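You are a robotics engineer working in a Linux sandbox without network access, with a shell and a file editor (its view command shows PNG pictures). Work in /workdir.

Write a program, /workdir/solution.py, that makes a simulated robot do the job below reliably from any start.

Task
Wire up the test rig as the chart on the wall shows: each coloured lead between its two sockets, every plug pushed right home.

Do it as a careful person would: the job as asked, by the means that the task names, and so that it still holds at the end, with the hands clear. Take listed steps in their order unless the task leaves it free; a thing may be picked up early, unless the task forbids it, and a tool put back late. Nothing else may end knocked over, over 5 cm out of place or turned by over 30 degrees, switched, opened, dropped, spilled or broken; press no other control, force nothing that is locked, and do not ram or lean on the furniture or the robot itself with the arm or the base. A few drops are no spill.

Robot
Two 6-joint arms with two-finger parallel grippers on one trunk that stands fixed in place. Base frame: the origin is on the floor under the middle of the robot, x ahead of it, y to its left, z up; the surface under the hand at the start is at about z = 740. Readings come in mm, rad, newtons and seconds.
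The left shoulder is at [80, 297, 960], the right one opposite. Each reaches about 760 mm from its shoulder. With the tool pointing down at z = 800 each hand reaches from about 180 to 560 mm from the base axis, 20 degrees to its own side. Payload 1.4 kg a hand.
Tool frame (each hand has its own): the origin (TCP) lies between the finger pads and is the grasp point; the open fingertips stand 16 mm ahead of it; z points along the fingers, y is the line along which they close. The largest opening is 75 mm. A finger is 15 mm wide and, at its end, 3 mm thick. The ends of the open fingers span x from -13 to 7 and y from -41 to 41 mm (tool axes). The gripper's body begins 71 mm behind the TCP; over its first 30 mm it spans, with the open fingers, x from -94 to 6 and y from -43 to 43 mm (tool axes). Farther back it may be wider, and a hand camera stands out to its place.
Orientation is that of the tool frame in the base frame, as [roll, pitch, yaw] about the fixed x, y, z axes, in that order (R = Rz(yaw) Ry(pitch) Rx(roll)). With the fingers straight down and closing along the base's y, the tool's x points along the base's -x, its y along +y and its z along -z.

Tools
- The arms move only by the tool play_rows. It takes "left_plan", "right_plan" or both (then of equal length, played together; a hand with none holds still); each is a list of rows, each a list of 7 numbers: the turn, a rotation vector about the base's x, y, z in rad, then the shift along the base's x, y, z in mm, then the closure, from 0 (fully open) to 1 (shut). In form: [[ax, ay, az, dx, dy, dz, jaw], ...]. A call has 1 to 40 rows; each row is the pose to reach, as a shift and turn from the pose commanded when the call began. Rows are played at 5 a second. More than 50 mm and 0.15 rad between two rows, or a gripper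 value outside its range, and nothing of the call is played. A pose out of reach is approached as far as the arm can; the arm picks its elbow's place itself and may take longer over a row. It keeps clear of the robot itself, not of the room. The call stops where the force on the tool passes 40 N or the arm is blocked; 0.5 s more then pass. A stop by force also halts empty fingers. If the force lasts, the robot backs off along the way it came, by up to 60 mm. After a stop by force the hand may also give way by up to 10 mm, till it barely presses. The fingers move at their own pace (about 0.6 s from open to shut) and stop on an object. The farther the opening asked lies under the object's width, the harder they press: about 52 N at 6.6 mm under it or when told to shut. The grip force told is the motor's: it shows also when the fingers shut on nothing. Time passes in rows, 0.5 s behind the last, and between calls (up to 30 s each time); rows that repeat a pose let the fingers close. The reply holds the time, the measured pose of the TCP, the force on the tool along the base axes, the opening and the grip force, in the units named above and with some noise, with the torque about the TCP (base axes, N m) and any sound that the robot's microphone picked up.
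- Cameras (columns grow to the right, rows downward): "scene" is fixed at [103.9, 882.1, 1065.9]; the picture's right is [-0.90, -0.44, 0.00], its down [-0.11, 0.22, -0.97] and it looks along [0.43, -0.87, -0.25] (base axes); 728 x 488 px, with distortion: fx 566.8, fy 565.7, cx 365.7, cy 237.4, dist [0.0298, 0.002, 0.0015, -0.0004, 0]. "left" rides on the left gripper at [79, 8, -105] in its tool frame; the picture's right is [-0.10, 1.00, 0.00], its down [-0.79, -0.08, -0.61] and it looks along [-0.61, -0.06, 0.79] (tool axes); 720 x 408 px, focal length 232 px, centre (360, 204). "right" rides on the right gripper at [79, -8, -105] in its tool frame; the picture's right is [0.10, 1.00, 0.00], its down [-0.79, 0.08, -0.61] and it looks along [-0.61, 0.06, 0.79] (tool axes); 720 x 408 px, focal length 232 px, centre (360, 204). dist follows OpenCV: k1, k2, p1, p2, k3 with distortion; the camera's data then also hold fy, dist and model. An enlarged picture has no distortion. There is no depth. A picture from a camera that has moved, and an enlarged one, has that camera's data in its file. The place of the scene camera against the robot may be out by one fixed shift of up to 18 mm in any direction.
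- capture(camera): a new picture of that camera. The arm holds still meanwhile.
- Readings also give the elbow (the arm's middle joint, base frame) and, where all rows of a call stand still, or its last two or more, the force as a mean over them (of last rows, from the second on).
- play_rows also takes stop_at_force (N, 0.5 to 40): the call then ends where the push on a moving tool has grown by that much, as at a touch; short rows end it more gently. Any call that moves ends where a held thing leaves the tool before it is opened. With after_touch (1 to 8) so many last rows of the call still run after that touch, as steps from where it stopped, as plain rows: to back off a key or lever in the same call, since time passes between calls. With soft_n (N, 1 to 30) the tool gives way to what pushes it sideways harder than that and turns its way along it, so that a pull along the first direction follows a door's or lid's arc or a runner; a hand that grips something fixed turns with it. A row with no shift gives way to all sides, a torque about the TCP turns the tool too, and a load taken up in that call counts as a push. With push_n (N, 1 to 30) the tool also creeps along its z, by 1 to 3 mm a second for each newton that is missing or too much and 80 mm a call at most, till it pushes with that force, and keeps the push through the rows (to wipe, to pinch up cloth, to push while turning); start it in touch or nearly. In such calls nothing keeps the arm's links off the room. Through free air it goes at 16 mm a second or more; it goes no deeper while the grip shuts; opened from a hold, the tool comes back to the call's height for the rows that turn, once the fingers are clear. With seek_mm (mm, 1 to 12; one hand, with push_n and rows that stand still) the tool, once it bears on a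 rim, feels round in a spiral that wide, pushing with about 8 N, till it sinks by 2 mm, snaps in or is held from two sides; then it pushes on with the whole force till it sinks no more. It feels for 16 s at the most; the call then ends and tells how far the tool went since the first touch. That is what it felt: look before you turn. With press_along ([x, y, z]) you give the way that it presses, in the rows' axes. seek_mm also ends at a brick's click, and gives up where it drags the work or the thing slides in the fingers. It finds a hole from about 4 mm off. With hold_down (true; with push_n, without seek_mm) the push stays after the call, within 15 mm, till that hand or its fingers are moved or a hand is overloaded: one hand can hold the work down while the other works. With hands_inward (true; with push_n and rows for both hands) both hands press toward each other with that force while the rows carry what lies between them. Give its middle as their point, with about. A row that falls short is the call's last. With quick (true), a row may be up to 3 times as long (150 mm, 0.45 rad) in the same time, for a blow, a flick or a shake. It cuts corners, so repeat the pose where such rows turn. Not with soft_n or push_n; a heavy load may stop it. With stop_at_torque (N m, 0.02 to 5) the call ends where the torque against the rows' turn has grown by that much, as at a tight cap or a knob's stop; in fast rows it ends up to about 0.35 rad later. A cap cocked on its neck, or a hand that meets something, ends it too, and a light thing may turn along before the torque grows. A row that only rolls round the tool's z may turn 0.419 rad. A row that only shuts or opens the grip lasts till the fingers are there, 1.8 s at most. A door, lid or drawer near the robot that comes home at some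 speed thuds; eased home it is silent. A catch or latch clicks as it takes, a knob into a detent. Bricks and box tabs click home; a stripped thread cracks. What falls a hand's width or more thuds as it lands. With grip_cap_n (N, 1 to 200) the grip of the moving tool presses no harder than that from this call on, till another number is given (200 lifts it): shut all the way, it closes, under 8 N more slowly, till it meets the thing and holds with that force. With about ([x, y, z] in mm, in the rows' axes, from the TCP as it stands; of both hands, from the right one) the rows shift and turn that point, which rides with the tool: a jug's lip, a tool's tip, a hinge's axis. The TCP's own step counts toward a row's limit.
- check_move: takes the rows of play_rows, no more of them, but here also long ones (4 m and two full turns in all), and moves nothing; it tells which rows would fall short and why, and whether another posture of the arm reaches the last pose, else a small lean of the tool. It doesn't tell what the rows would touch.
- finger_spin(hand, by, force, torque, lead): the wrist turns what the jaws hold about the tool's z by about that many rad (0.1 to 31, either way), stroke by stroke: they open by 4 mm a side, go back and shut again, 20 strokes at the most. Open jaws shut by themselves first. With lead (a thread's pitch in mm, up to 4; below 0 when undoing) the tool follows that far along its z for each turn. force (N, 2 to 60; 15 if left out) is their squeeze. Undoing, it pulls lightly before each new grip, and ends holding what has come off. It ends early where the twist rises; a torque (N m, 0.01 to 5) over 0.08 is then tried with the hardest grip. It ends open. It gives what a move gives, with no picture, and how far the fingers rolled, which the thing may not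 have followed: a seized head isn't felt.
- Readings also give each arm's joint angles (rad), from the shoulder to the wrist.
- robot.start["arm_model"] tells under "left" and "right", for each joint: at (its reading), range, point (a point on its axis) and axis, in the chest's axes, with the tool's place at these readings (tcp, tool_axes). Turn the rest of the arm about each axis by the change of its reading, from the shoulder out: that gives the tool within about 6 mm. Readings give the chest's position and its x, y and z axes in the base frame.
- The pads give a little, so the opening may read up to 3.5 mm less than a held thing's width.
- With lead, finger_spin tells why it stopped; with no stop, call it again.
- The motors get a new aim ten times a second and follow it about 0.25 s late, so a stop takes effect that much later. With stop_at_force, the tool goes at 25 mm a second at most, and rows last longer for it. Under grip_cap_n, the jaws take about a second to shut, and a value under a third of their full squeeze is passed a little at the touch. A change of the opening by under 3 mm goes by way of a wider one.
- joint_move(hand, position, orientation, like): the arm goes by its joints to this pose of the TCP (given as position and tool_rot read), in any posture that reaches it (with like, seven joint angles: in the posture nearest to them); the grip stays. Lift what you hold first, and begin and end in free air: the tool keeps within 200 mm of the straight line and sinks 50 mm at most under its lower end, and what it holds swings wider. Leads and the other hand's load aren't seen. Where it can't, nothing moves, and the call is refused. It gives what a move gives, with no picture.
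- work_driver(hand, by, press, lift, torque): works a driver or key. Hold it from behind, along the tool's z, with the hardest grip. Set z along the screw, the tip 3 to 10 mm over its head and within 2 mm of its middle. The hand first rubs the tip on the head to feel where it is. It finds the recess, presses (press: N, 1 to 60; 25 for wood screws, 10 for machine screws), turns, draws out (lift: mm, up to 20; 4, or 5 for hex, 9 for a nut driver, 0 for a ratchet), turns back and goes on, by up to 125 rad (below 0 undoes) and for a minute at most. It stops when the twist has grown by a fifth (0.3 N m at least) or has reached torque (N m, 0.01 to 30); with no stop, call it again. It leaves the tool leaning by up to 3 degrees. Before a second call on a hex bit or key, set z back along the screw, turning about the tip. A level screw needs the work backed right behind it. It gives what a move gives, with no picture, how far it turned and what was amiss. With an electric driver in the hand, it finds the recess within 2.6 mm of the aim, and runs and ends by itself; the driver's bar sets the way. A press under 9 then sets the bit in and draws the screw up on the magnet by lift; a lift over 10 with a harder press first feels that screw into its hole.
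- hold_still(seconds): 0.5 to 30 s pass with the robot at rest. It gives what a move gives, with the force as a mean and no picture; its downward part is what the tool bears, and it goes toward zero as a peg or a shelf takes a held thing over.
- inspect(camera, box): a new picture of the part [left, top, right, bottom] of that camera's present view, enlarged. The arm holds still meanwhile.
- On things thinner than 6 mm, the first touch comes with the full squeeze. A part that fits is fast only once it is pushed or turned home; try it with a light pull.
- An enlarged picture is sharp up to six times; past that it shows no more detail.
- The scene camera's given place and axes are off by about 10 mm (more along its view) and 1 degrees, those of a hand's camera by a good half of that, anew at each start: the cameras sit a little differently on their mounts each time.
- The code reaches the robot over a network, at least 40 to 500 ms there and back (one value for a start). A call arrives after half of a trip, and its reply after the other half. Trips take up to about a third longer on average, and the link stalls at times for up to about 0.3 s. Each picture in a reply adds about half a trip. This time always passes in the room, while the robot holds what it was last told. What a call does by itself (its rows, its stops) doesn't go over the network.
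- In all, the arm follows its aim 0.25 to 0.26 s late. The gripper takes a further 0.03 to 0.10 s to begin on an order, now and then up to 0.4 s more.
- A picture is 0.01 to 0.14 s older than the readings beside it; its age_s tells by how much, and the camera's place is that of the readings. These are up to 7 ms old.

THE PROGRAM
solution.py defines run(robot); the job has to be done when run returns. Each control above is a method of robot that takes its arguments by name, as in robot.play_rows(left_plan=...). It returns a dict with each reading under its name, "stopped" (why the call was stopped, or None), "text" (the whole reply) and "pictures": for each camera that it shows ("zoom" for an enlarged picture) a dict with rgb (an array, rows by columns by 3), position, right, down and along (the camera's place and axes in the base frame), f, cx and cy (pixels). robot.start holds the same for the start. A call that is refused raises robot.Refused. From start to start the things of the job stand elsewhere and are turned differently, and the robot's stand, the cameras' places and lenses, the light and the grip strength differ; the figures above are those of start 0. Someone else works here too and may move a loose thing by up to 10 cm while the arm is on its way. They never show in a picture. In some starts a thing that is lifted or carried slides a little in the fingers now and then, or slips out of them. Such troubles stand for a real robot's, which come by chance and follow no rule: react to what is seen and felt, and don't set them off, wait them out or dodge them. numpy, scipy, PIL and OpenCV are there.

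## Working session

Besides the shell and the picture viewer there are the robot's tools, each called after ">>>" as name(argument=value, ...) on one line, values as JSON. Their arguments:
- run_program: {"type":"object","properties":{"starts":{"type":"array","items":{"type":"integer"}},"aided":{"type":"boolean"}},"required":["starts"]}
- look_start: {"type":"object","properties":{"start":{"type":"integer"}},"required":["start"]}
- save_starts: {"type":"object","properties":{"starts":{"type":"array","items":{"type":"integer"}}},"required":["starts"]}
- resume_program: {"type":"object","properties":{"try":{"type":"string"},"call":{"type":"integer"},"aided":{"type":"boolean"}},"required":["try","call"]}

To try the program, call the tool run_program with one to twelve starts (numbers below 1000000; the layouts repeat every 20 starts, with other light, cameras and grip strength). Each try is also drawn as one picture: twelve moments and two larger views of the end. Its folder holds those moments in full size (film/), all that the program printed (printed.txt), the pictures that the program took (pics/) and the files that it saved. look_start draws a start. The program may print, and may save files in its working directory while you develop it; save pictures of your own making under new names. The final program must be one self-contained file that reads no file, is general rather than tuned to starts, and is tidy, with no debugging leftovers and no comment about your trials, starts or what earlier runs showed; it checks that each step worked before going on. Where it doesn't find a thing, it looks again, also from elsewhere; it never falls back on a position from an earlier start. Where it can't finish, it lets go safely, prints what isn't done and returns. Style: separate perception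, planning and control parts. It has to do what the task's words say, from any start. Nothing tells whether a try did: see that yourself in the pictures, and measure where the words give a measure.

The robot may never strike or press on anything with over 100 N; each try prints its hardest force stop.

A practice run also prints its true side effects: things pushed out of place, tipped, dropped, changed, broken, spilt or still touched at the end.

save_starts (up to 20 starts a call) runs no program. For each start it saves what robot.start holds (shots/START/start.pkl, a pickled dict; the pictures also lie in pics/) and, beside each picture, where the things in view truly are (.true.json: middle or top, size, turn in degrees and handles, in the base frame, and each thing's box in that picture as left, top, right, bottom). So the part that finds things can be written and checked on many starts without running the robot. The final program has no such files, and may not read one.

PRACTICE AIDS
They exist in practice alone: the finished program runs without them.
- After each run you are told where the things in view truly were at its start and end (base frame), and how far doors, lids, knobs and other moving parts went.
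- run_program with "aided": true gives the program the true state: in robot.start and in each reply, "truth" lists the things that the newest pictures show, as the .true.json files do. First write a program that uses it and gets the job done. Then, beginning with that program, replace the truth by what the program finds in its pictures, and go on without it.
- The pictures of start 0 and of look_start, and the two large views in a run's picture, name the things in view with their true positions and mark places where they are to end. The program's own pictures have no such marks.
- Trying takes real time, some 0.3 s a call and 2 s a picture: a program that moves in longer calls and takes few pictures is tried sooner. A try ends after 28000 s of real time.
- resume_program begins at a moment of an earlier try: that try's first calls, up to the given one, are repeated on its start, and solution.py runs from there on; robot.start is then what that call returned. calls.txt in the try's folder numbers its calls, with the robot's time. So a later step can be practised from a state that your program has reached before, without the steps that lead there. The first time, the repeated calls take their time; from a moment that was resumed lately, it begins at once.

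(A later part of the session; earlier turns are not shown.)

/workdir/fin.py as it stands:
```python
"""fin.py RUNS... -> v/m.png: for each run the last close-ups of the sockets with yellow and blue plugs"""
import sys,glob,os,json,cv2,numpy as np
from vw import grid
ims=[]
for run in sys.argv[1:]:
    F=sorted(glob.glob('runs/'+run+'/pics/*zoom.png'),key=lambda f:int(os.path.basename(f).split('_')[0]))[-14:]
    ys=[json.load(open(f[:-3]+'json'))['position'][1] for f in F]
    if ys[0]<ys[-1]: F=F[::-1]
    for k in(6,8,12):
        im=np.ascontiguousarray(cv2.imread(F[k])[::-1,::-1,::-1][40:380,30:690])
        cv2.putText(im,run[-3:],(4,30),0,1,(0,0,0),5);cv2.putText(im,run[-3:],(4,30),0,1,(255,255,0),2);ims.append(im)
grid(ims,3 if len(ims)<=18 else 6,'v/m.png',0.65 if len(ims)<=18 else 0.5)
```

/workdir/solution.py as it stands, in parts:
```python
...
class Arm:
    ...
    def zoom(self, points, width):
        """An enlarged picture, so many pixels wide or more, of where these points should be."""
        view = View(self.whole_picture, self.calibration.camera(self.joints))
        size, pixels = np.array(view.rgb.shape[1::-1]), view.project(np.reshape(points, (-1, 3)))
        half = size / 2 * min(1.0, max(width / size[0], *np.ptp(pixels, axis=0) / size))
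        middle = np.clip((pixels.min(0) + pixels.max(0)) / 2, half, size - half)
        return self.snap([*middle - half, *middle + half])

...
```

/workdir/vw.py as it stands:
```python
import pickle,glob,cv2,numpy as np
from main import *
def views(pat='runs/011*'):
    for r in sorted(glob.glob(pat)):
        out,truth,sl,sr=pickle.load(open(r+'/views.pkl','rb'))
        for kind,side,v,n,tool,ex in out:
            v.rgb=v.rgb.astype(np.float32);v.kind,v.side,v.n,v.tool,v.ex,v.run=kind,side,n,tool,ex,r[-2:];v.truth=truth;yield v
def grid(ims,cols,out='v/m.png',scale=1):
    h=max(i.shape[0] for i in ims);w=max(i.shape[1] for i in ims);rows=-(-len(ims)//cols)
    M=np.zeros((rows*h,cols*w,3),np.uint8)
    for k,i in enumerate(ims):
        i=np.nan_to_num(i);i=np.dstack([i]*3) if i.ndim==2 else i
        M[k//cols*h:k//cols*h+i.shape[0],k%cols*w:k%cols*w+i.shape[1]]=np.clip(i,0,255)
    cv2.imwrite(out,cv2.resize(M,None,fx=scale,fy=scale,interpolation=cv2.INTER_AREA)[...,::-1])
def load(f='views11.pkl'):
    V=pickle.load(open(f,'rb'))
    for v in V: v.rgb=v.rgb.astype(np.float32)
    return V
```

View /workdir/v/m.png

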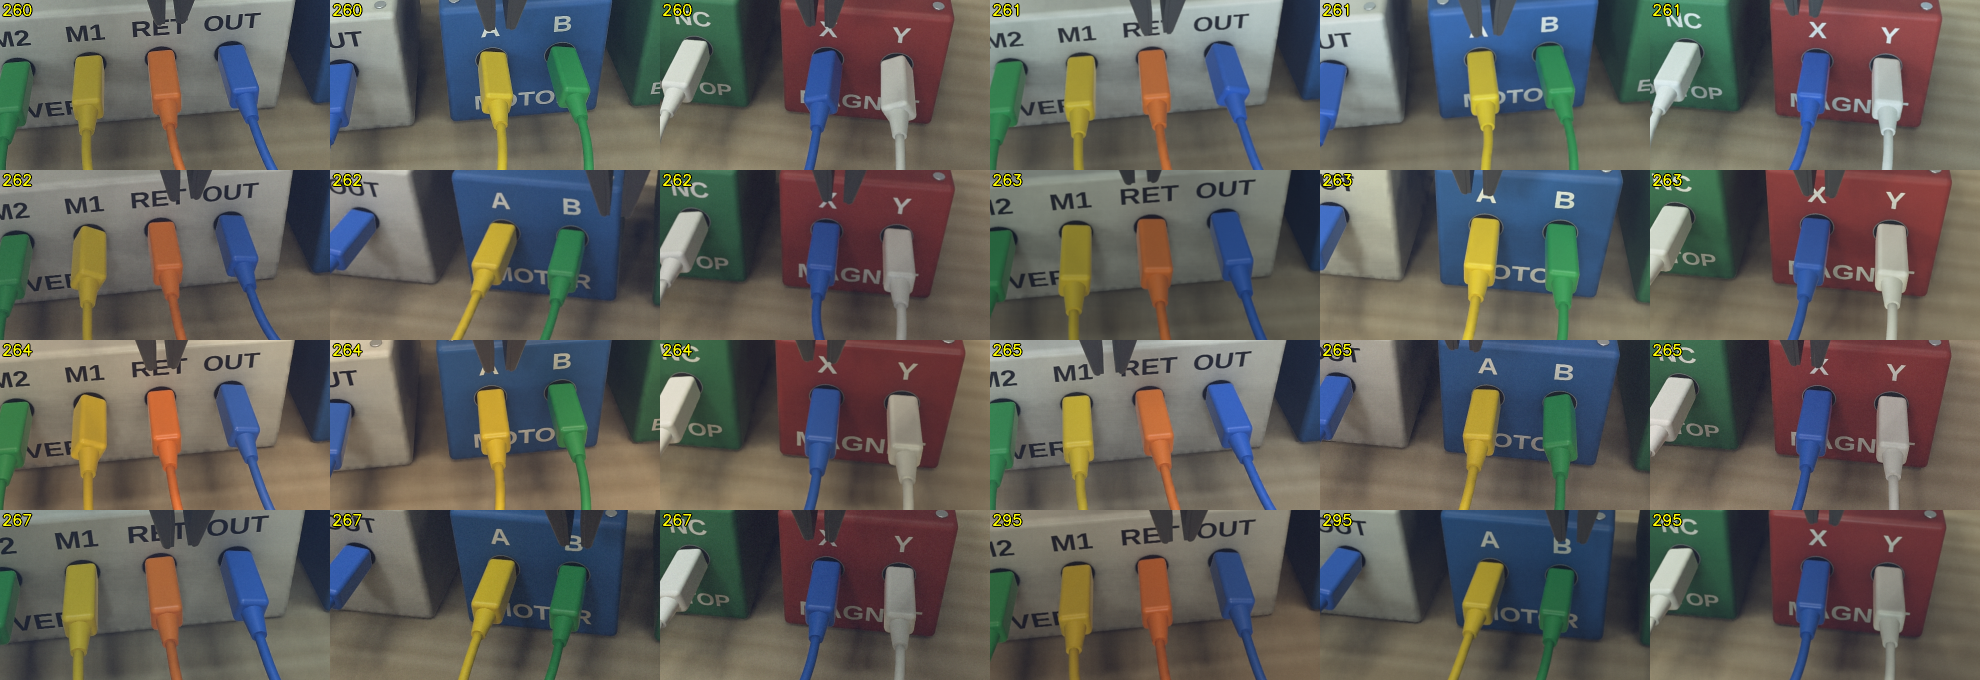

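>>> run_program(starts=[268,269,271,272,273,276,278])

```text
start 268: the program ran to its end; ended at 1138 s after 614 calls; force stops 0; side effects: none; picture: runs/034_start268/film.png
truly, at the start (base frame, mm): green test lead middle [330.0, 414.0, 742.0]; green test plug middle [438.0, 387.0, 746.0], turned -115.0 degrees; green test plug middle [421.0, 349.0, 746.0], turned -115.0 degrees; red test lead middle [377.0, 311.0, 742.0]; red test plug middle [488.0, 302.0, 746.0], turned -105.0 degrees; red test plug middle [477.0, 262.0, 746.0], turned -105.0 degrees; white test lead middle [356.0, 202.0, 742.0]; white test plug middle [468.0, 204.0, 746.0], turned -100.0 degrees; white test plug middle [460.0, 163.0, 746.0], turned -100.0 degrees; black test lead middle [315.0, 123.0, 742.0]; black test plug middle [427.0, 119.0, 746.0], turned -103.0 degrees; black test plug middle [417.0, 78.0, 746.0], turned -103.0 degrees; orange test lead middle [365.0, 5.0, 742.0]; orange test plug middle [474.0, 31.0, 746.0], turned -87.0 degrees; orange test plug middle [476.0, -11.0, 746.0], turned -87.0 degrees; yellow test lead middle [379.0, -64.0, 742.0]
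truly, at the end (base frame, mm): green test lead middle [448.0, 92.0, 768.0]; green test plug middle [536.0, -8.0, 782.0], turned -90.0 degrees; green test plug middle [536.0, 188.0, 782.0], turned -90.0 degrees; red test lead middle [434.0, 331.0, 763.0]; red test plug middle [536.0, 410.0, 782.0], turned -90.0 degrees; red test plug middle [536.0, 252.0, 782.0], turned -90.0 degrees; white test lead middle [437.0, -150.0, 763.0]; white test plug middle [536.0, -196.0, 782.0], turned -90.0 degrees; white test plug middle [536.0, -102.0, 782.0], turned -90.0 degrees; black test lead middle [436.0, 331.0, 765.0]; black test plug middle [536.0, 284.0, 782.0], turned -91.0 degrees; black test plug middle [536.0, 378.0, 782.0], turned -90.0 degrees; orange test lead middle [439.0, 27.0, 765.0]; orange test plug middle [536.0, 124.0, 782.0], turned -90.0 degrees; orange test plug middle [536.0, -70.0, 782.0], turned -90.0 degrees; yellow test lead middle [434.0, 79.0, 762.0]
All leads are wired.

start 269: the program ran to its end; ended at 1238 s after 607 calls; force stops 0; side effects: none; picture: runs/034_start269/film.png
truly, at the start (base frame, mm): green test lead middle [293.0, 388.0, 742.0]; green test plug middle [405.0, 385.0, 746.0], turned -102.0 degrees; green test plug middle [396.0, 344.0, 746.0], turned -102.0 degrees; red test lead middle [280.0, 259.0, 742.0]; red test plug middle [384.0, 301.0, 746.0], turned -78.0 degrees; red test plug middle [392.0, 260.0, 746.0], turned -78.0 degrees; white test lead middle [294.0, 173.0, 742.0]; white test plug middle [398.0, 215.0, 746.0], turned -79.0 degrees; white test plug middle [406.0, 174.0, 746.0], turned -79.0 degrees; black test lead middle [340.0, 113.0, 742.0]; black test plug middle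 [451.0, 117.0, 746.0], turned -99.0 degrees; black test plug middle [445.0, 75.0, 746.0], turned -99.0 degrees; orange test lead middle [264.0, -13.0, 742.0]; orange test plug middle [359.0, 38.0, 746.0], turned -79.0 degrees; orange test plug middle [378.0, 2.0, 746.0], turned -75.0 degrees; yellow test lead middle [252.0, -61.0, 744.0]
truly, at the end (base frame, mm): green test lead middle [406.0, 91.0, 765.0]; green test plug middle [486.0, -8.0, 782.0], turned -90.0 degrees; green test plug middle [486.0, 188.0, 782.0], turned -90.0 degrees; red test lead middle [384.0, 331.0, 763.0]; red test plug middle [486.0, 410.0, 782.0], turned -90.0 degrees; red test plug middle [486.0, 252.0, 782.0], turned -90.0 degrees; white test lead middle [387.0, -148.0, 763.0]; white test plug middle [486.0, -196.0, 782.0], turned -90.0 degrees; white test plug middle [486.0, -102.0, 782.0], turned -90.0 degrees; black test lead middle [387.0, 331.0, 765.0]; black test plug middle [486.0, 284.0, 782.0], turned -90.0 degrees; black test plug middle [486.0, 378.0, 782.0], turned -90.0 degrees; orange test lead middle [390.0, 26.0, 762.0]; orange test plug middle [486.0, 123.0, 782.0], turned -89.0 degrees; orange test plug middle [486.0, -70.0, 782.0], turned -90.0 degrees; yellow test lead middle [391.0, 92.0, 767.0]
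Setback: something holds the right hand back
All leads are wired.

start 271: the program ran to its end; ended at 1117 s after 593 calls; force stops 0; side effects: none; picture: runs/034_start271/film.png
truly, at the start (base frame, mm): green test lead middle [344.0, 405.0, 742.0]; green test plug middle [456.0, 393.0, 746.0], turned -107.0 degrees; green test plug middle [444.0, 353.0, 746.0], turned -107.0 degrees; red test lead middle [310.0, 243.0, 742.0]; red test plug middle [422.0, 241.0, 746.0], turned -102.0 degrees; red test plug middle [414.0, 200.0, 746.0], turned -102.0 degrees; white test lead middle [282.0, 115.0, 742.0]; white test plug middle [388.0, 151.0, 746.0], turned -82.0 degrees; white test plug middle [394.0, 109.0, 746.0], turned -82.0 degrees; black test lead middle [339.0, 55.0, 742.0]; black test plug middle [450.0, 68.0, 746.0], turned -94.0 degrees; black test plug middle [447.0, 26.0, 746.0], turned -94.0 degrees; orange test lead middle [265.0, 15.0, 742.0]; orange test plug middle [376.0, 3.0, 746.0], turned -107.0 degrees; orange test plug middle [364.0, -38.0, 746.0], turned -107.0 degrees; yellow test lead middle [316.0, -108.0, 742.0]
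truly, at the end (base frame, mm): green test lead middle [406.0, 40.0, 765.0]; green test plug middle [486.0, -58.0, 782.0], turned -90.0 degrees; green test plug middle [486.0, 138.0, 782.0], turned -90.0 degrees; red test lead middle [384.0, 281.0, 763.0]; red test plug middle [486.0, 360.0, 782.0], turned -90.0 degrees; red test plug middle [486.0, 202.0, 782.0], turned -91.0 degrees; white test lead middle [387.0, -198.0, 763.0]; white test plug middle [486.0, -246.0, 782.0], turned -90.0 degrees; white test plug middle [486.0, -152.0, 782.0], turned -90.0 degrees; black test lead middle [387.0, 277.0, 765.0]; black test plug middle [486.0, 234.0, 782.0], turned -90.0 degrees; black test plug middle [486.0, 328.0, 782.0], turned -90.0 degrees; orange test lead middle [390.0, -24.0, 762.0]; orange test plug middle [486.0, 73.0, 782.0], turned -89.0 degrees; orange test plug middle [486.0, -120.0, 782.0], turned -90.0 degrees; yellow test lead middle [392.0, 39.0, 767.0]
All leads are wired.

start 272: the program ran to its end; ended at 930 s after 519 calls; force stops 0; side effects: none; picture: runs/034_start272/film.png
truly, at the start (base frame, mm): green test lead middle [402.0, 233.0, 743.0]; green test plug middle [485.0, 309.0, 746.0], turned -59.0 degrees; green test plug middle [506.0, 273.0, 746.0], turned -59.0 degrees; red test lead middle [382.0, 183.0, 743.0]; red test plug middle [494.0, 188.0, 746.0], turned -96.0 degrees; red test plug middle [488.0, 148.0, 746.0], turned -98.0 degrees; white test lead middle [362.0, 53.0, 742.0]; white test plug middle [461.0, 105.0, 746.0], turned -73.0 degrees; white test plug middle [473.0, 65.0, 746.0], turned -78.0 degrees; black test lead middle [354.0, -21.0, 742.0]; black test plug middle [457.0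, 6.0, 746.0], turned -85.0 degrees; black test plug middle [469.0, -23.0, 746.0], turned -89.0 degrees; orange test lead middle [343.0, -109.0, 742.0]; orange test plug middle [448.0, -71.0, 746.0], turned -81.0 degrees; orange test plug middle [455.0, -112.0, 746.0], turned -81.0 degrees; yellow test lead middle [316.0, -196.0, 742.0]
truly, at the end (base frame, mm): green test lead middle [478.0, 35.0, 779.0]; green test plug middle [536.0, -107.0, 782.0], turned -92.0 degrees; green test plug middle [536.0, 88.0, 782.0], turned -90.0 degrees; red test lead middle [476.0, 180.0, 780.0]; red test plug middle [536.0, 309.0, 782.0], turned -88.0 degrees; red test plug middle [536.0, 152.0, 782.0], turned -90.0 degrees; white test lead middle [437.0, -248.0, 764.0]; white test plug middle [536.0, -296.0, 782.0], turned -90.0 degrees; white test plug middle [536.0, -202.0, 782.0], turned -90.0 degrees; black test lead middle [439.0, 224.0, 763.0]; black test plug middle [536.0, 184.0, 782.0], turned -90.0 degrees; black test plug middle [535.0, 278.0, 782.0], turned -89.0 degrees; orange test lead middle [440.0, -73.0, 762.0]; orange test plug middle [536.0, 24.0, 782.0], turned -90.0 degrees; orange test plug middle [536.0, -170.0, 782.0], turned -90.0 degrees; yellow test lead middle [442.0, -10.0, 769.0]
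All leads are wired.

start 273: the program ran to its end; ended at 1167 s after 651 calls; force stops 0; side effects: none; picture: runs/034_start273/film.png
truly, at the start (base frame, mm): green test lead middle [346.0, 424.0, 742.0]; green test plug middle [453.0, 389.0, 746.0], turned -119.0 degrees; green test plug middle [432.0, 352.0, 746.0], turned -119.0 degrees; red test lead middle [364.0, 283.0, 742.0]; red test plug middle [473.0, 307.0, 746.0], turned -89.0 degrees; red test plug middle [474.0, 265.0, 746.0], turned -89.0 degrees; white test lead middle [369.0, 181.0, 742.0]; white test plug middle [475.0, 218.0, 746.0], turned -82.0 degrees; white test plug middle [481.0, 176.0, 746.0], turned -82.0 degrees; black test lead middle [325.0, 94.0, 742.0]; black test plug middle [434.0, 117.0, 746.0], turned -89.0 degrees; black test plug middle [435.0, 75.0, 746.0], turned -89.0 degrees; orange test lead middle [330.0, -4.0, 742.0]; orange test plug middle [438.0, 26.0, 746.0], turned -85.0 degrees; orange test plug middle [441.0, -15.0, 746.0], turned -85.0 degrees; yellow test lead middle [310.0, -89.0, 742.0]
truly, at the end (base frame, mm): green test lead middle [457.0, 90.0, 765.0]; green test plug middle [536.0, -8.0, 782.0], turned -91.0 degrees; green test plug middle [536.0, 188.0, 782.0], turned -90.0 degrees; red test lead middle [434.0, 332.0, 763.0]; red test plug middle [536.0, 410.0, 782.0], turned -90.0 degrees; red test plug middle [536.0, 252.0, 782.0], turned -91.0 degrees; white test lead middle [437.0, -149.0, 763.0]; white test plug middle [536.0, -196.0, 782.0], turned -90.0 degrees; white test plug middle [536.0, -102.0, 782.0], turned -90.0 degrees; black test lead middle [441.0, 326.0, 765.0]; black test plug middle [536.0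, 378.0, 782.0], turned -90.0 degrees; black test plug middle [536.0, 284.0, 782.0], turned -90.0 degrees; orange test lead middle [439.0, 26.0, 762.0]; orange test plug middle [536.0, 123.0, 782.0], turned -88.0 degrees; orange test plug middle [536.0, -70.0, 782.0], turned -90.0 degrees; yellow test lead middle [441.0, 89.0, 769.0]
Setback: the black plug swerves off its way
All leads are wired.

start 276: the program ran to its end; ended at 1046 s after 564 calls; force stops 0; side effects: none; picture: runs/034_start276/film.png
truly, at the start (base frame, mm): green test lead middle [346.0, 315.0, 742.0]; green test plug middle [445.0, 367.0, 746.0], turned -73.0 degrees; green test plug middle [458.0, 327.0, 746.0], turned -73.0 degrees; red test lead middle [372.0, 245.0, 742.0]; red test plug middle [482.0, 267.0, 746.0], turned -90.0 degrees; red test plug middle [482.0, 225.0, 746.0], turned -90.0 degrees; white test lead middle [342.0, 166.0, 744.0]; white test plug middle [459.0, 153.0, 746.0], turned -101.0 degrees; white test plug middle [437.0, 125.0, 746.0], turned -99.0 degrees; black test lead middle [339.0, 110.0, 742.0]; black test plug middle [439.0, 67.0, 746.0], turned -124.0 degrees; black test plug middle [421.0, 30.0, 746.0], turned -125.0 degrees; orange test lead middle [383.0, -36.0, 742.0]; orange test plug middle [494.0, -24.0, 746.0], turned -94.0 degrees; orange test plug middle [491.0, -66.0, 746.0], turned -94.0 degrees; yellow test lead middle [389.0, -121.0, 742.0]
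truly, at the end (base frame, mm): green test lead middle [456.0, 40.0, 765.0]; green test plug middle [536.0, -58.0, 782.0], turned -91.0 degrees; green test plug middle [536.0, 138.0, 782.0], turned -90.0 degrees; red test lead middle [434.0, 281.0, 763.0]; red test plug middle [536.0, 360.0, 782.0], turned -90.0 degrees; red test plug middle [536.0, 202.0, 782.0], turned -91.0 degrees; white test lead middle [437.0, -199.0, 763.0]; white test plug middle [536.0, -246.0, 782.0], turned -90.0 degrees; white test plug middle [536.0, -152.0, 782.0], turned -90.0 degrees; black test lead middle [437.0, 278.0, 765.0]; black test plug middle [536.0, 234.0, 782.0], turned -91.0 degrees; black test plug middle [536.0, 328.0, 782.0], turned -90.0 degrees; orange test lead middle [440.0, -24.0, 762.0]; orange test plug middle [536.0, 74.0, 782.0], turned -89.0 degrees; orange test plug middle [536.0, -120.0, 782.0], turned -90.0 degrees; yellow test lead middle [441.0, 40.0, 768.0]
All leads are wired.

start 278: the program ran to its end; ended at 1741 s after 862 calls; force stops 0; side effects: none; picture: runs/034_start278/film.png
truly, at the start (base frame, mm): green test lead middle [333.0, 255.0, 742.0]; green test plug middle [438.0, 300.0, 746.0], turned -72.0 degrees; green test plug middle [440.0, 267.0, 746.0], turned -72.0 degrees; red test lead middle [375.0, 165.0, 742.0]; red test plug middle [483.0, 196.0, 746.0], turned -83.0 degrees; red test plug middle [486.0, 158.0, 746.0], turned -86.0 degrees; white test lead middle [373.0, 64.0, 742.0]; white test plug middle [481.0, 94.0, 746.0], turned -86.0 degrees; white test plug middle [484.0, 52.0, 746.0], turned -86.0 degrees; black test lead middle [371.0, -9.0, 742.0]; black test plug middle [481.0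, 15.0, 746.0], turned -88.0 degrees; black test plug middle [482.0, -27.0, 746.0], turned -88.0 degrees; orange test lead middle [365.0, -97.0, 742.0]; orange test plug middle [473.0, -67.0, 746.0], turned -84.0 degrees; orange test plug middle [477.0, -109.0, 746.0], turned -87.0 degrees; yellow test lead middle [308.0, -207.0, 743.0]
truly, at the end (base frame, mm): green test lead middle [477.0, -18.0, 768.0]; green test plug middle [536.0, -108.0, 782.0], turned -91.0 degrees; green test plug middle [536.0, 88.0, 782.0], turned -90.0 degrees; red test lead middle [434.0, 231.0, 763.0]; red test plug middle [536.0, 310.0, 782.0], turned -90.0 degrees; red test plug middle [536.0, 152.0, 782.0], turned -91.0 degrees; white test lead middle [444.0, -237.0, 796.0]; white test plug middle [536.0, -296.0, 782.0], turned -90.0 degrees; white test plug middle [536.0, -202.0, 782.0], turned -90.0 degrees; black test lead middle [436.0, 230.0, 765.0]; black test plug middle [536.0, 184.0, 782.0], turned -90.0 degrees; black test plug middle [536.0, 278.0, 782.0], turned -90.0 degrees; orange test lead middle [442.0, -78.0, 760.0]; orange test plug middle [536.0, 24.0, 782.0], turned -90.0 degrees; orange test plug middle [536.0, -170.0, 782.0], turned -90.0 degrees; yellow test lead middle [440.0, -17.0, 770.0]
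Setback: the yellow plug hangs among other leads
Setback: the fingers missed the yellow plug
Setback: the yellow plug hangs among other leads
Setback: something holds the right hand back
Setback: the yellow plug hangs among other leads
Setback: the fingers missed the yellow plug
All leads are wired.
```

```bash
cd /workdir; python3 fin.py $(cd runs; ls -d 034*); cat runs/034_start278/printed.txt | tail -40
```

```text
Setback: the yellow plug hangs among other leads
Setback: the fingers missed the yellow plug
Setback: the yellow plug hangs among other leads
Setback: something holds the right hand back
Setback: the yellow plug hangs among other leads
Setback: the fingers missed the yellow plug
All leads are wired.
```

View /workdir/runs/034_start278/film.png

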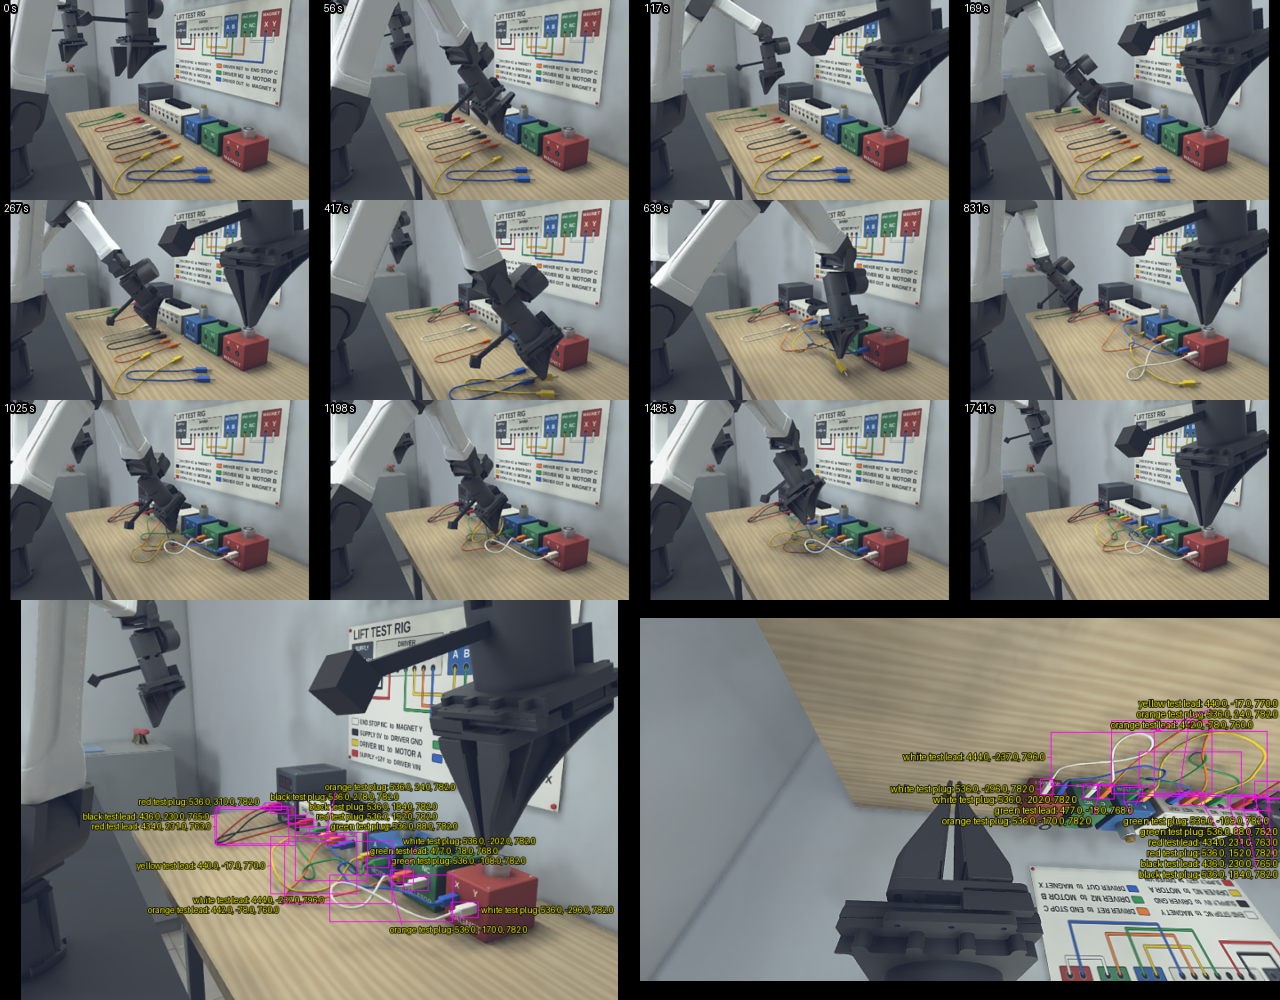

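View /workdir/v/m.png

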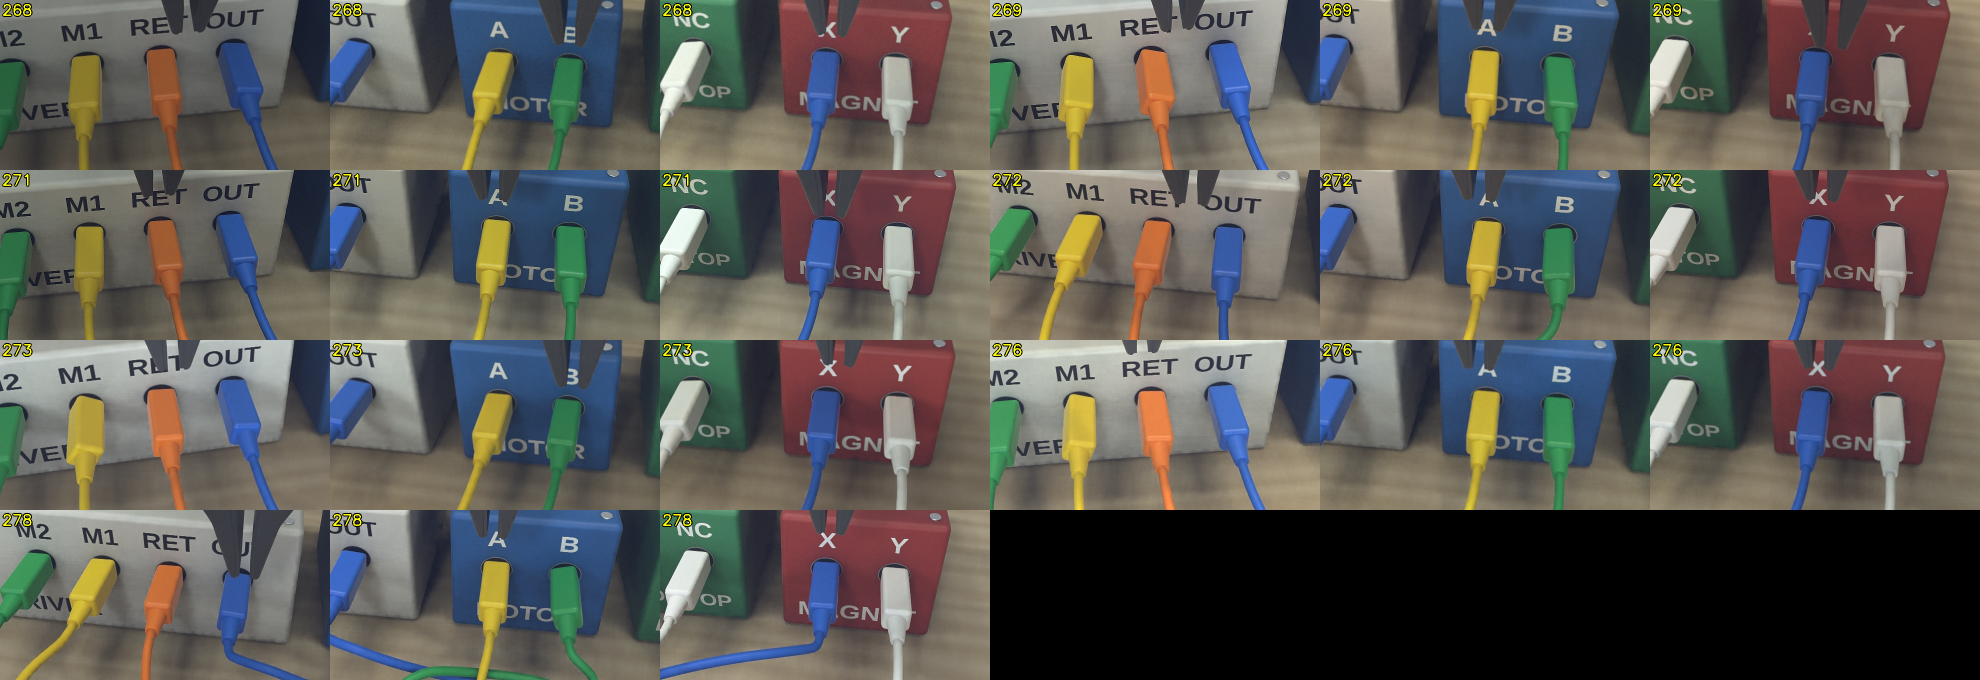

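```bash
cd /workdir; python3 - <<'E'
import glob,os,json,cv2,numpy as np
from vw import grid
F=sorted(glob.glob('runs/034_start278/pics/*zoom.png'),key=lambda f:int(os.path.basename(f).split('_')[0]))[-14:]
ys=[json.load(open(f[:-3]+'json'))['position'][1] for f in F]
if ys[0]<ys[-1]: F=F[::-1]
ims=[np.ascontiguousarray(cv2.imread(F[k])[::-1,::-1,::-1]) for k in (5,6,7,8,12,13)]
grid(ims,3,'v/n.png',0.9)
E
wc -l solution.py; grep -n -i -E "start [0-9]|trial|debug|TODO|open\(|truth|pickle|np\.save|imwrite|earlier run" solution.py; python3 -m pyflakes solution.py 2>&1 | head
```

```text
2026 solution.py
python3.13: No module named pyflakes
```

View /workdir/v/n.png

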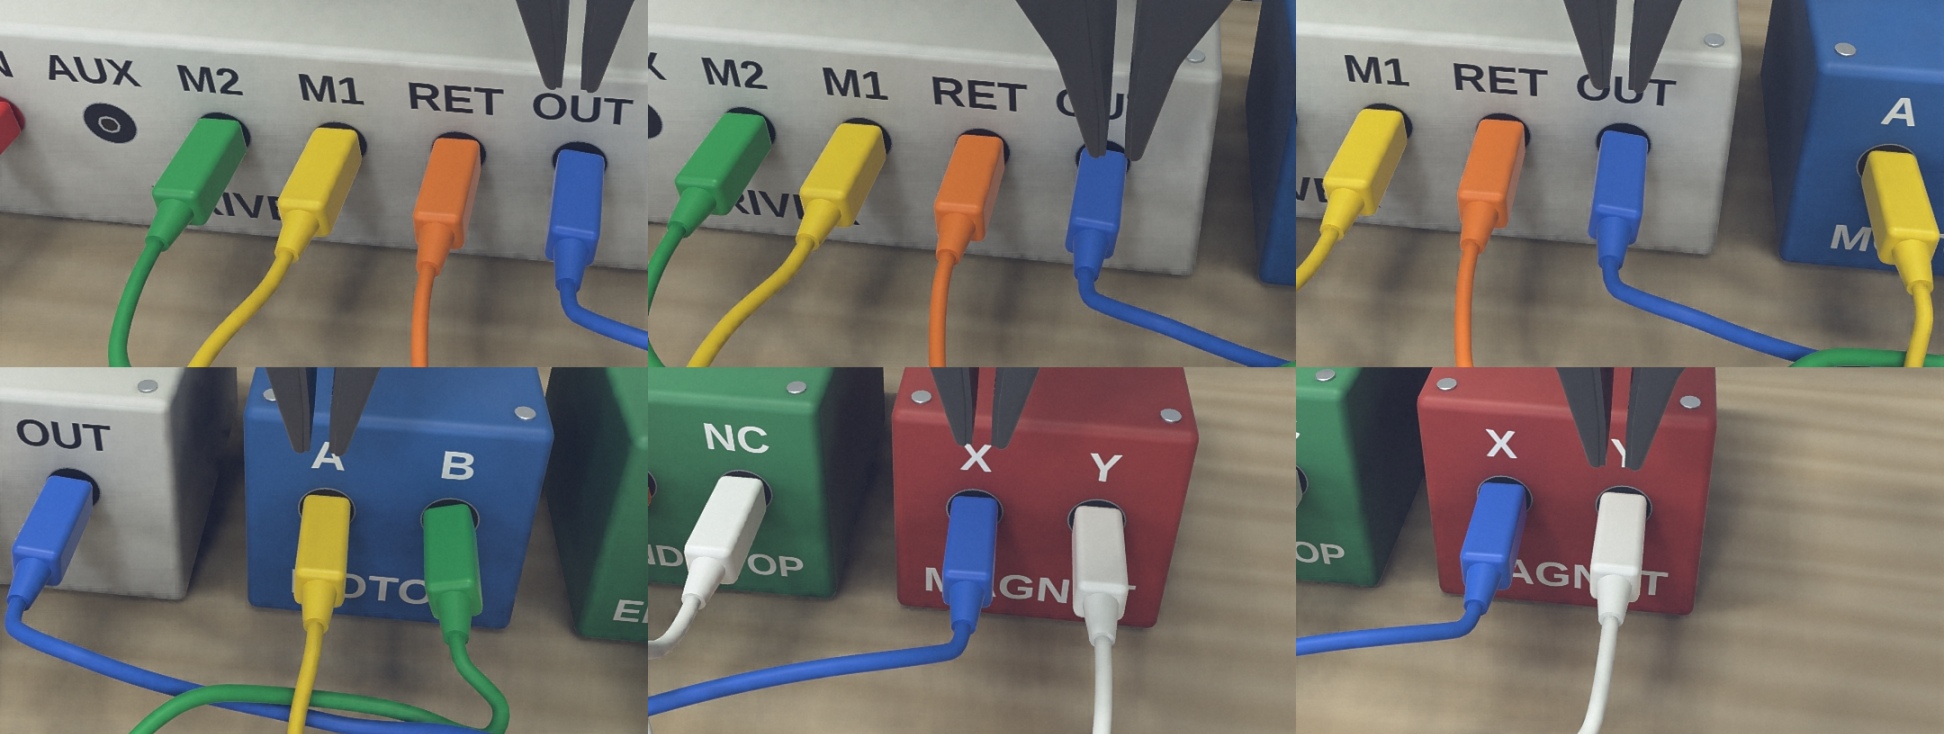

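>>> run_program(starts=[299,294,286,290,297])

```text
start 299: the program ran to its end; ended at 1272 s after 610 calls; force stops 0; side effects: none; picture: runs/035_start299/film.png
truly, at the start (base frame, mm): green test lead middle [315.0, 310.0, 744.0]; green test plug middle [385.0, 392.0, 746.0], turned -58.0 degrees; green test plug middle [418.0, 365.0, 746.0], turned -53.0 degrees; red test lead middle [327.0, 285.0, 745.0]; red test plug middle [429.0, 302.0, 746.0], turned -97.0 degrees; red test plug middle [444.0, 260.0, 746.0], turned -95.0 degrees; white test lead middle [311.0, 217.0, 742.0]; white test plug middle [423.0, 206.0, 746.0], turned -106.0 degrees; white test plug middle [411.0, 166.0, 746.0], turned -106.0 degrees; black test lead middle [335.0, 58.0, 743.0]; black test plug middle [435.0, 112.0, 746.0], turned -73.0 degrees; black test plug middle [444.0, 71.0, 746.0], turned -73.0 degrees; orange test lead middle [318.0, 6.0, 743.0]; orange test plug middle [424.0, 35.0, 746.0], turned -83.0 degrees; orange test plug middle [430.0, -5.0, 746.0], turned -87.0 degrees; yellow test lead middle [250.0, -110.0, 742.0]
truly, at the end (base frame, mm): green test lead middle [433.0, 138.0, 779.0]; green test plug middle [486.0, -7.0, 782.0], turned 85.0 degrees; green test plug middle [486.0, 188.0, 782.0], turned -90.0 degrees; red test lead middle [431.0, 279.0, 782.0]; red test plug middle [486.0, 409.0, 782.0], turned -88.0 degrees; red test plug middle [486.0, 252.0, 782.0], turned -89.0 degrees; white test lead middle [387.0, -148.0, 764.0]; white test plug middle [486.0, -196.0, 782.0], turned -90.0 degrees; white test plug middle [486.0, -102.0, 782.0], turned -90.0 degrees; black test lead middle [431.0, 272.0,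 780.0]; black test plug middle [486.0, 284.0, 782.0], turned -89.0 degrees; black test plug middle [486.0, 378.0, 782.0], turned -89.0 degrees; orange test lead middle [390.0, 34.0, 760.0]; orange test plug middle [486.0, 124.0, 782.0], turned -90.0 degrees; orange test plug middle [486.0, -70.0, 782.0], turned -90.0 degrees; yellow test lead middle [393.0, 90.0, 766.0]
Setback: the orange plug hangs among other leads
All leads are wired.

start 294: the program ran to its end; ended at 1216 s after 606 calls; force stops 0; side effects: none; picture: runs/035_start294/film.png
truly, at the start (base frame, mm): green test lead middle [287.0, 401.0, 742.0]; green test plug middle [397.0, 418.0, 746.0], turned -92.0 degrees; green test plug middle [396.0, 376.0, 746.0], turned -92.0 degrees; red test lead middle [373.0, 364.0, 743.0]; red test plug middle [484.0, 365.0, 746.0], turned -100.0 degrees; red test plug middle [477.0, 324.0, 746.0], turned -100.0 degrees; white test lead middle [391.0, 286.0, 742.0]; white test plug middle [500.0, 261.0, 746.0], turned -114.0 degrees; white test plug middle [483.0, 222.0, 746.0], turned -114.0 degrees; black test lead middle [329.0, 141.0, 742.0]; black test plug middle [436.0, 174.0, 746.0], turned -84.0 degrees; black test plug middle [440.0, 132.0, 746.0], turned -84.0 degrees; orange test lead middle [350.0, 44.0, 742.0]; orange test plug middle [460.0, 64.0, 746.0], turned -90.0 degrees; orange test plug middle [459.0, 22.0, 746.0], turned -90.0 degrees; yellow test lead middle [290.0, -62.0, 742.0]
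truly, at the end (base frame, mm): green test lead middle [460.0, 173.0, 779.0]; green test plug middle [536.0, 42.0, 782.0], turned -91.0 degrees; green test plug middle [536.0, 238.0, 782.0], turned -90.0 degrees; red test lead middle [451.0, 346.0, 788.0]; red test plug middle [536.0, 460.0, 782.0], turned -89.0 degrees; red test plug middle [536.0, 302.0, 782.0], turned -90.0 degrees; white test lead middle [437.0, -100.0, 762.0]; white test plug middle [536.0, -146.0, 782.0], turned -91.0 degrees; white test plug middle [536.0, -52.0, 782.0], turned -90.0 degrees; black test lead middle [438.0, 378.0, 763.0]; black test plug middle [536.0, 334.0, 782.0], turned -90.0 degrees; black test plug middle [536.0, 428.0, 782.0], turned -90.0 degrees; orange test lead middle [440.0, 77.0, 763.0]; orange test plug middle [536.0, 174.0, 782.0], turned -90.0 degrees; orange test plug middle [536.0, -20.0, 782.0], turned -90.0 degrees; yellow test lead middle [433.0, 140.0, 760.0]
All leads are wired.

start 286: the program ran to its end; ended at 1012 s after 579 calls; force stops 0; side effects: none; picture: runs/035_start286/film.png
truly, at the start (base frame, mm): green test lead middle [368.0, 435.0, 742.0]; green test plug middle [478.0, 458.0, 746.0], turned -89.0 degrees; green test plug middle [479.0, 416.0, 746.0], turned -89.0 degrees; red test lead middle [378.0, 348.0, 742.0]; red test plug middle [487.0, 373.0, 746.0], turned -88.0 degrees; red test plug middle [489.0, 331.0, 746.0], turned -88.0 degrees; white test lead middle [362.0, 254.0, 742.0]; white test plug middle [474.0, 254.0, 746.0], turned -101.0 degrees; white test plug middle [467.0, 213.0, 746.0], turned -101.0 degrees; black test lead middle [392.0, 163.0, 743.0]; black test plug middle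 [503.0, 165.0, 746.0], turned -100.0 degrees; black test plug middle [495.0, 124.0, 746.0], turned -100.0 degrees; orange test lead middle [270.0, 142.0, 742.0]; orange test plug middle [382.0, 145.0, 746.0], turned -100.0 degrees; orange test plug middle [375.0, 103.0, 746.0], turned -100.0 degrees; yellow test lead middle [364.0, 7.0, 742.0]
truly, at the end (base frame, mm): green test lead middle [455.0, 140.0, 766.0]; green test plug middle [536.0, 42.0, 782.0], turned -90.0 degrees; green test plug middle [536.0, 238.0, 782.0], turned -90.0 degrees; red test lead middle [434.0, 381.0, 763.0]; red test plug middle [536.0, 460.0, 782.0], turned -90.0 degrees; red test plug middle [536.0, 302.0, 782.0], turned -90.0 degrees; white test lead middle [437.0, -97.0, 763.0]; white test plug middle [536.0, -146.0, 782.0], turned -90.0 degrees; white test plug middle [536.0, -52.0, 782.0], turned -90.0 degrees; black test lead middle [440.0, 381.0, 764.0]; black test plug middle [536.0, 334.0, 782.0], turned -90.0 degrees; black test plug middle [536.0, 428.0, 782.0], turned -90.0 degrees; orange test lead middle [440.0, 76.0, 762.0]; orange test plug middle [536.0, 174.0, 782.0], turned -89.0 degrees; orange test plug middle [536.0, -20.0, 782.0], turned -90.0 degrees; yellow test lead middle [441.0, 140.0, 770.0]
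All leads are wired.

start 290: the program ran to its end; ended at 1907 s after 1045 calls; force stops 0; side effects: none; picture: runs/035_start290/film.png
truly, at the start (base frame, mm): green test lead middle [381.0, 298.0, 742.0]; green test plug middle [486.0, 337.0, 746.0], turned -80.0 degrees; green test plug middle [493.0, 295.0, 746.0], turned -80.0 degrees; red test lead middle [337.0, 150.0, 743.0]; red test plug middle [428.0, 209.0, 746.0], turned -75.0 degrees; red test plug middle [450.0, 171.0, 746.0], turned -68.0 degrees; white test lead middle [327.0, 121.0, 745.0]; white test plug middle [439.0, 107.0, 746.0], turned -106.0 degrees; white test plug middle [424.0, 68.0, 746.0], turned -105.0 degrees; black test lead middle [314.0, -16.0, 742.0]; black test plug middle [418.0, 26.0, 746.0], turned -79.0 degrees; black test plug middle [426.0, -16.0, 746.0], turned -79.0 degrees; orange test lead middle [325.0, -109.0, 744.0]; orange test plug middle [426.0, -59.0, 746.0], turned -75.0 degrees; orange test plug middle [435.0, -100.0, 746.0], turned -75.0 degrees; yellow test lead middle [288.0, -168.0, 743.0]
truly, at the end (base frame, mm): green test lead middle [456.0, -12.0, 763.0]; green test plug middle [536.0, -108.0, 782.0], turned -90.0 degrees; green test plug middle [536.0, 88.0, 782.0], turned -89.0 degrees; red test lead middle [436.0, 224.0, 761.0]; red test plug middle [536.0, 310.0, 782.0], turned -90.0 degrees; red test plug middle [536.0, 152.0, 782.0], turned -90.0 degrees; white test lead middle [441.0, -223.0, 783.0]; white test plug middle [536.0, -296.0, 782.0], turned -91.0 degrees; white test plug middle [536.0, -202.0, 782.0], turned -90.0 degrees; black test lead middle [437.0, 227.0, 765.0]; black test plug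 middle [536.0, 184.0, 782.0], turned -90.0 degrees; black test plug middle [536.0, 278.0, 782.0], turned -90.0 degrees; orange test lead middle [461.0, -107.0, 769.0]; orange test plug middle [536.0, 24.0, 782.0], turned -90.0 degrees; orange test plug middle [536.0, -170.0, 782.0], turned -90.0 degrees; yellow test lead middle [437.0, -21.0, 761.0]
Setback: something holds the right hand back
Setback: no arm can take the blue plug
Setback: no arm can take the yellow plug
All leads are wired.

start 297: the program ran to its end; ended at 1068 s after 572 calls; force stops 0; side effects: none; picture: runs/035_start297/film.png
truly, at the start (base frame, mm): green test lead middle [271.0, 380.0, 742.0]; green test plug middle [383.0, 381.0, 746.0], turned -100.0 degrees; green test plug middle [376.0, 340.0, 746.0], turned -100.0 degrees; red test lead middle [273.0, 255.0, 742.0]; red test plug middle [381.0, 286.0, 746.0], turned -85.0 degrees; red test plug middle [384.0, 244.0, 746.0], turned -85.0 degrees; white test lead middle [298.0, 162.0, 742.0]; white test plug middle [400.0, 207.0, 746.0], turned -73.0 degrees; white test plug middle [410.0, 168.0, 746.0], turned -78.0 degrees; black test lead middle [261.0, 82.0, 754.0]; black test plug middle [363.0, 111.0, 746.0], turned -179.0 degrees; black test plug middle [372.0, 85.0, 746.0], turned 156.0 degrees; orange test lead middle [312.0, 56.0, 743.0]; orange test plug middle [423.0, 52.0, 746.0], turned -103.0 degrees; orange test plug middle [415.0, 11.0, 746.0], turned -106.0 degrees; yellow test lead middle [258.0, -65.0, 742.0]
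truly, at the end (base frame, mm): green test lead middle [405.0, 91.0, 766.0]; green test plug middle [486.0, -8.0, 782.0], turned -90.0 degrees; green test plug middle [486.0, 188.0, 782.0], turned -90.0 degrees; red test lead middle [385.0, 332.0, 765.0]; red test plug middle [486.0, 410.0, 782.0], turned -90.0 degrees; red test plug middle [486.0, 252.0, 782.0], turned -90.0 degrees; white test lead middle [387.0, -149.0, 764.0]; white test plug middle [486.0, -196.0, 782.0], turned -90.0 degrees; white test plug middle [486.0, -102.0, 782.0], turned -90.0 degrees; black test lead middle [401.0, 296.0, 774.0]; black test plug middle [486.0, 378.0, 782.0], turned -89.0 degrees; black test plug middle [486.0, 284.0, 782.0], turned 100.0 degrees; orange test lead middle [389.0, 30.0, 762.0]; orange test plug middle [486.0, 124.0, 782.0], turned -90.0 degrees; orange test plug middle [486.0, -70.0, 782.0], turned -90.0 degrees; yellow test lead middle [391.0, 89.0, 769.0]
All leads are wired.
```

```bash
cd /workdir; python3 fin.py $(cd runs; ls -d 035*); md5sum solution.py; for d in runs/033* runs/034* runs/035*; do echo "$d: $(grep -c Setback $d/printed.txt) setbacks; $(tail -1 $d/printed.txt)"; done; cat runs/03[345]*/printed.txt | grep Setback | sort | uniq -c; head -5 runs/035_start290/calls.txt; grep -i -l thud runs/03[345]*/*.txt
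```

```text
d05c49fbf701afedd26aa47c56698dd3  solution.py
runs/033_start260: 2 setbacks; All leads are wired.
runs/033_start261: 0 setbacks; All leads are wired.
runs/033_start262: 0 setbacks; All leads are wired.
runs/033_start263: 0 setbacks; All leads are wired.
runs/033_start264: 0 setbacks; All leads are wired.
runs/033_start265: 0 setbacks; All leads are wired.
runs/033_start267: 0 setbacks; All leads are wired.
runs/033_start295: 0 setbacks; All leads are wired.
runs/034_start268: 0 setbacks; All leads are wired.
runs/034_start269: 1 setbacks; All leads are wired.
runs/034_start271: 0 setbacks; All leads are wired.
runs/034_start272: 0 setbacks; All leads are wired.
runs/034_start273: 1 setbacks; All leads are wired.
runs/034_start276: 0 setbacks; All leads are wired.
runs/034_start278: 6 setbacks; All leads are wired.
runs/035_start286: 0 setbacks; All leads are wired.
runs/035_start290: 3 setbacks; All leads are wired.
runs/035_start294: 0 setbacks; All leads are wired.
runs/035_start297: 0 setbacks; All leads are wired.
runs/035_start299: 1 setbacks; All leads are wired.
      1 Setback: no arm can take the blue plug
      1 Setback: no arm can take the yellow plug
      4 Setback: something holds the right hand back
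      1 Setback: the black plug swerves off its way
      2 Setback: the fingers missed the yellow plug
      1 Setback: the orange plug hangs among other leads
      1 Setback: the yellow plug does not find MOTOR A
      3 Setback: the yellow plug hangs among other leads
1 2.4 s play_rows
2 2.5 s inspect
3 6.1 s play_rows
4 6.2 s inspect
5 8.7 s play_rows
```

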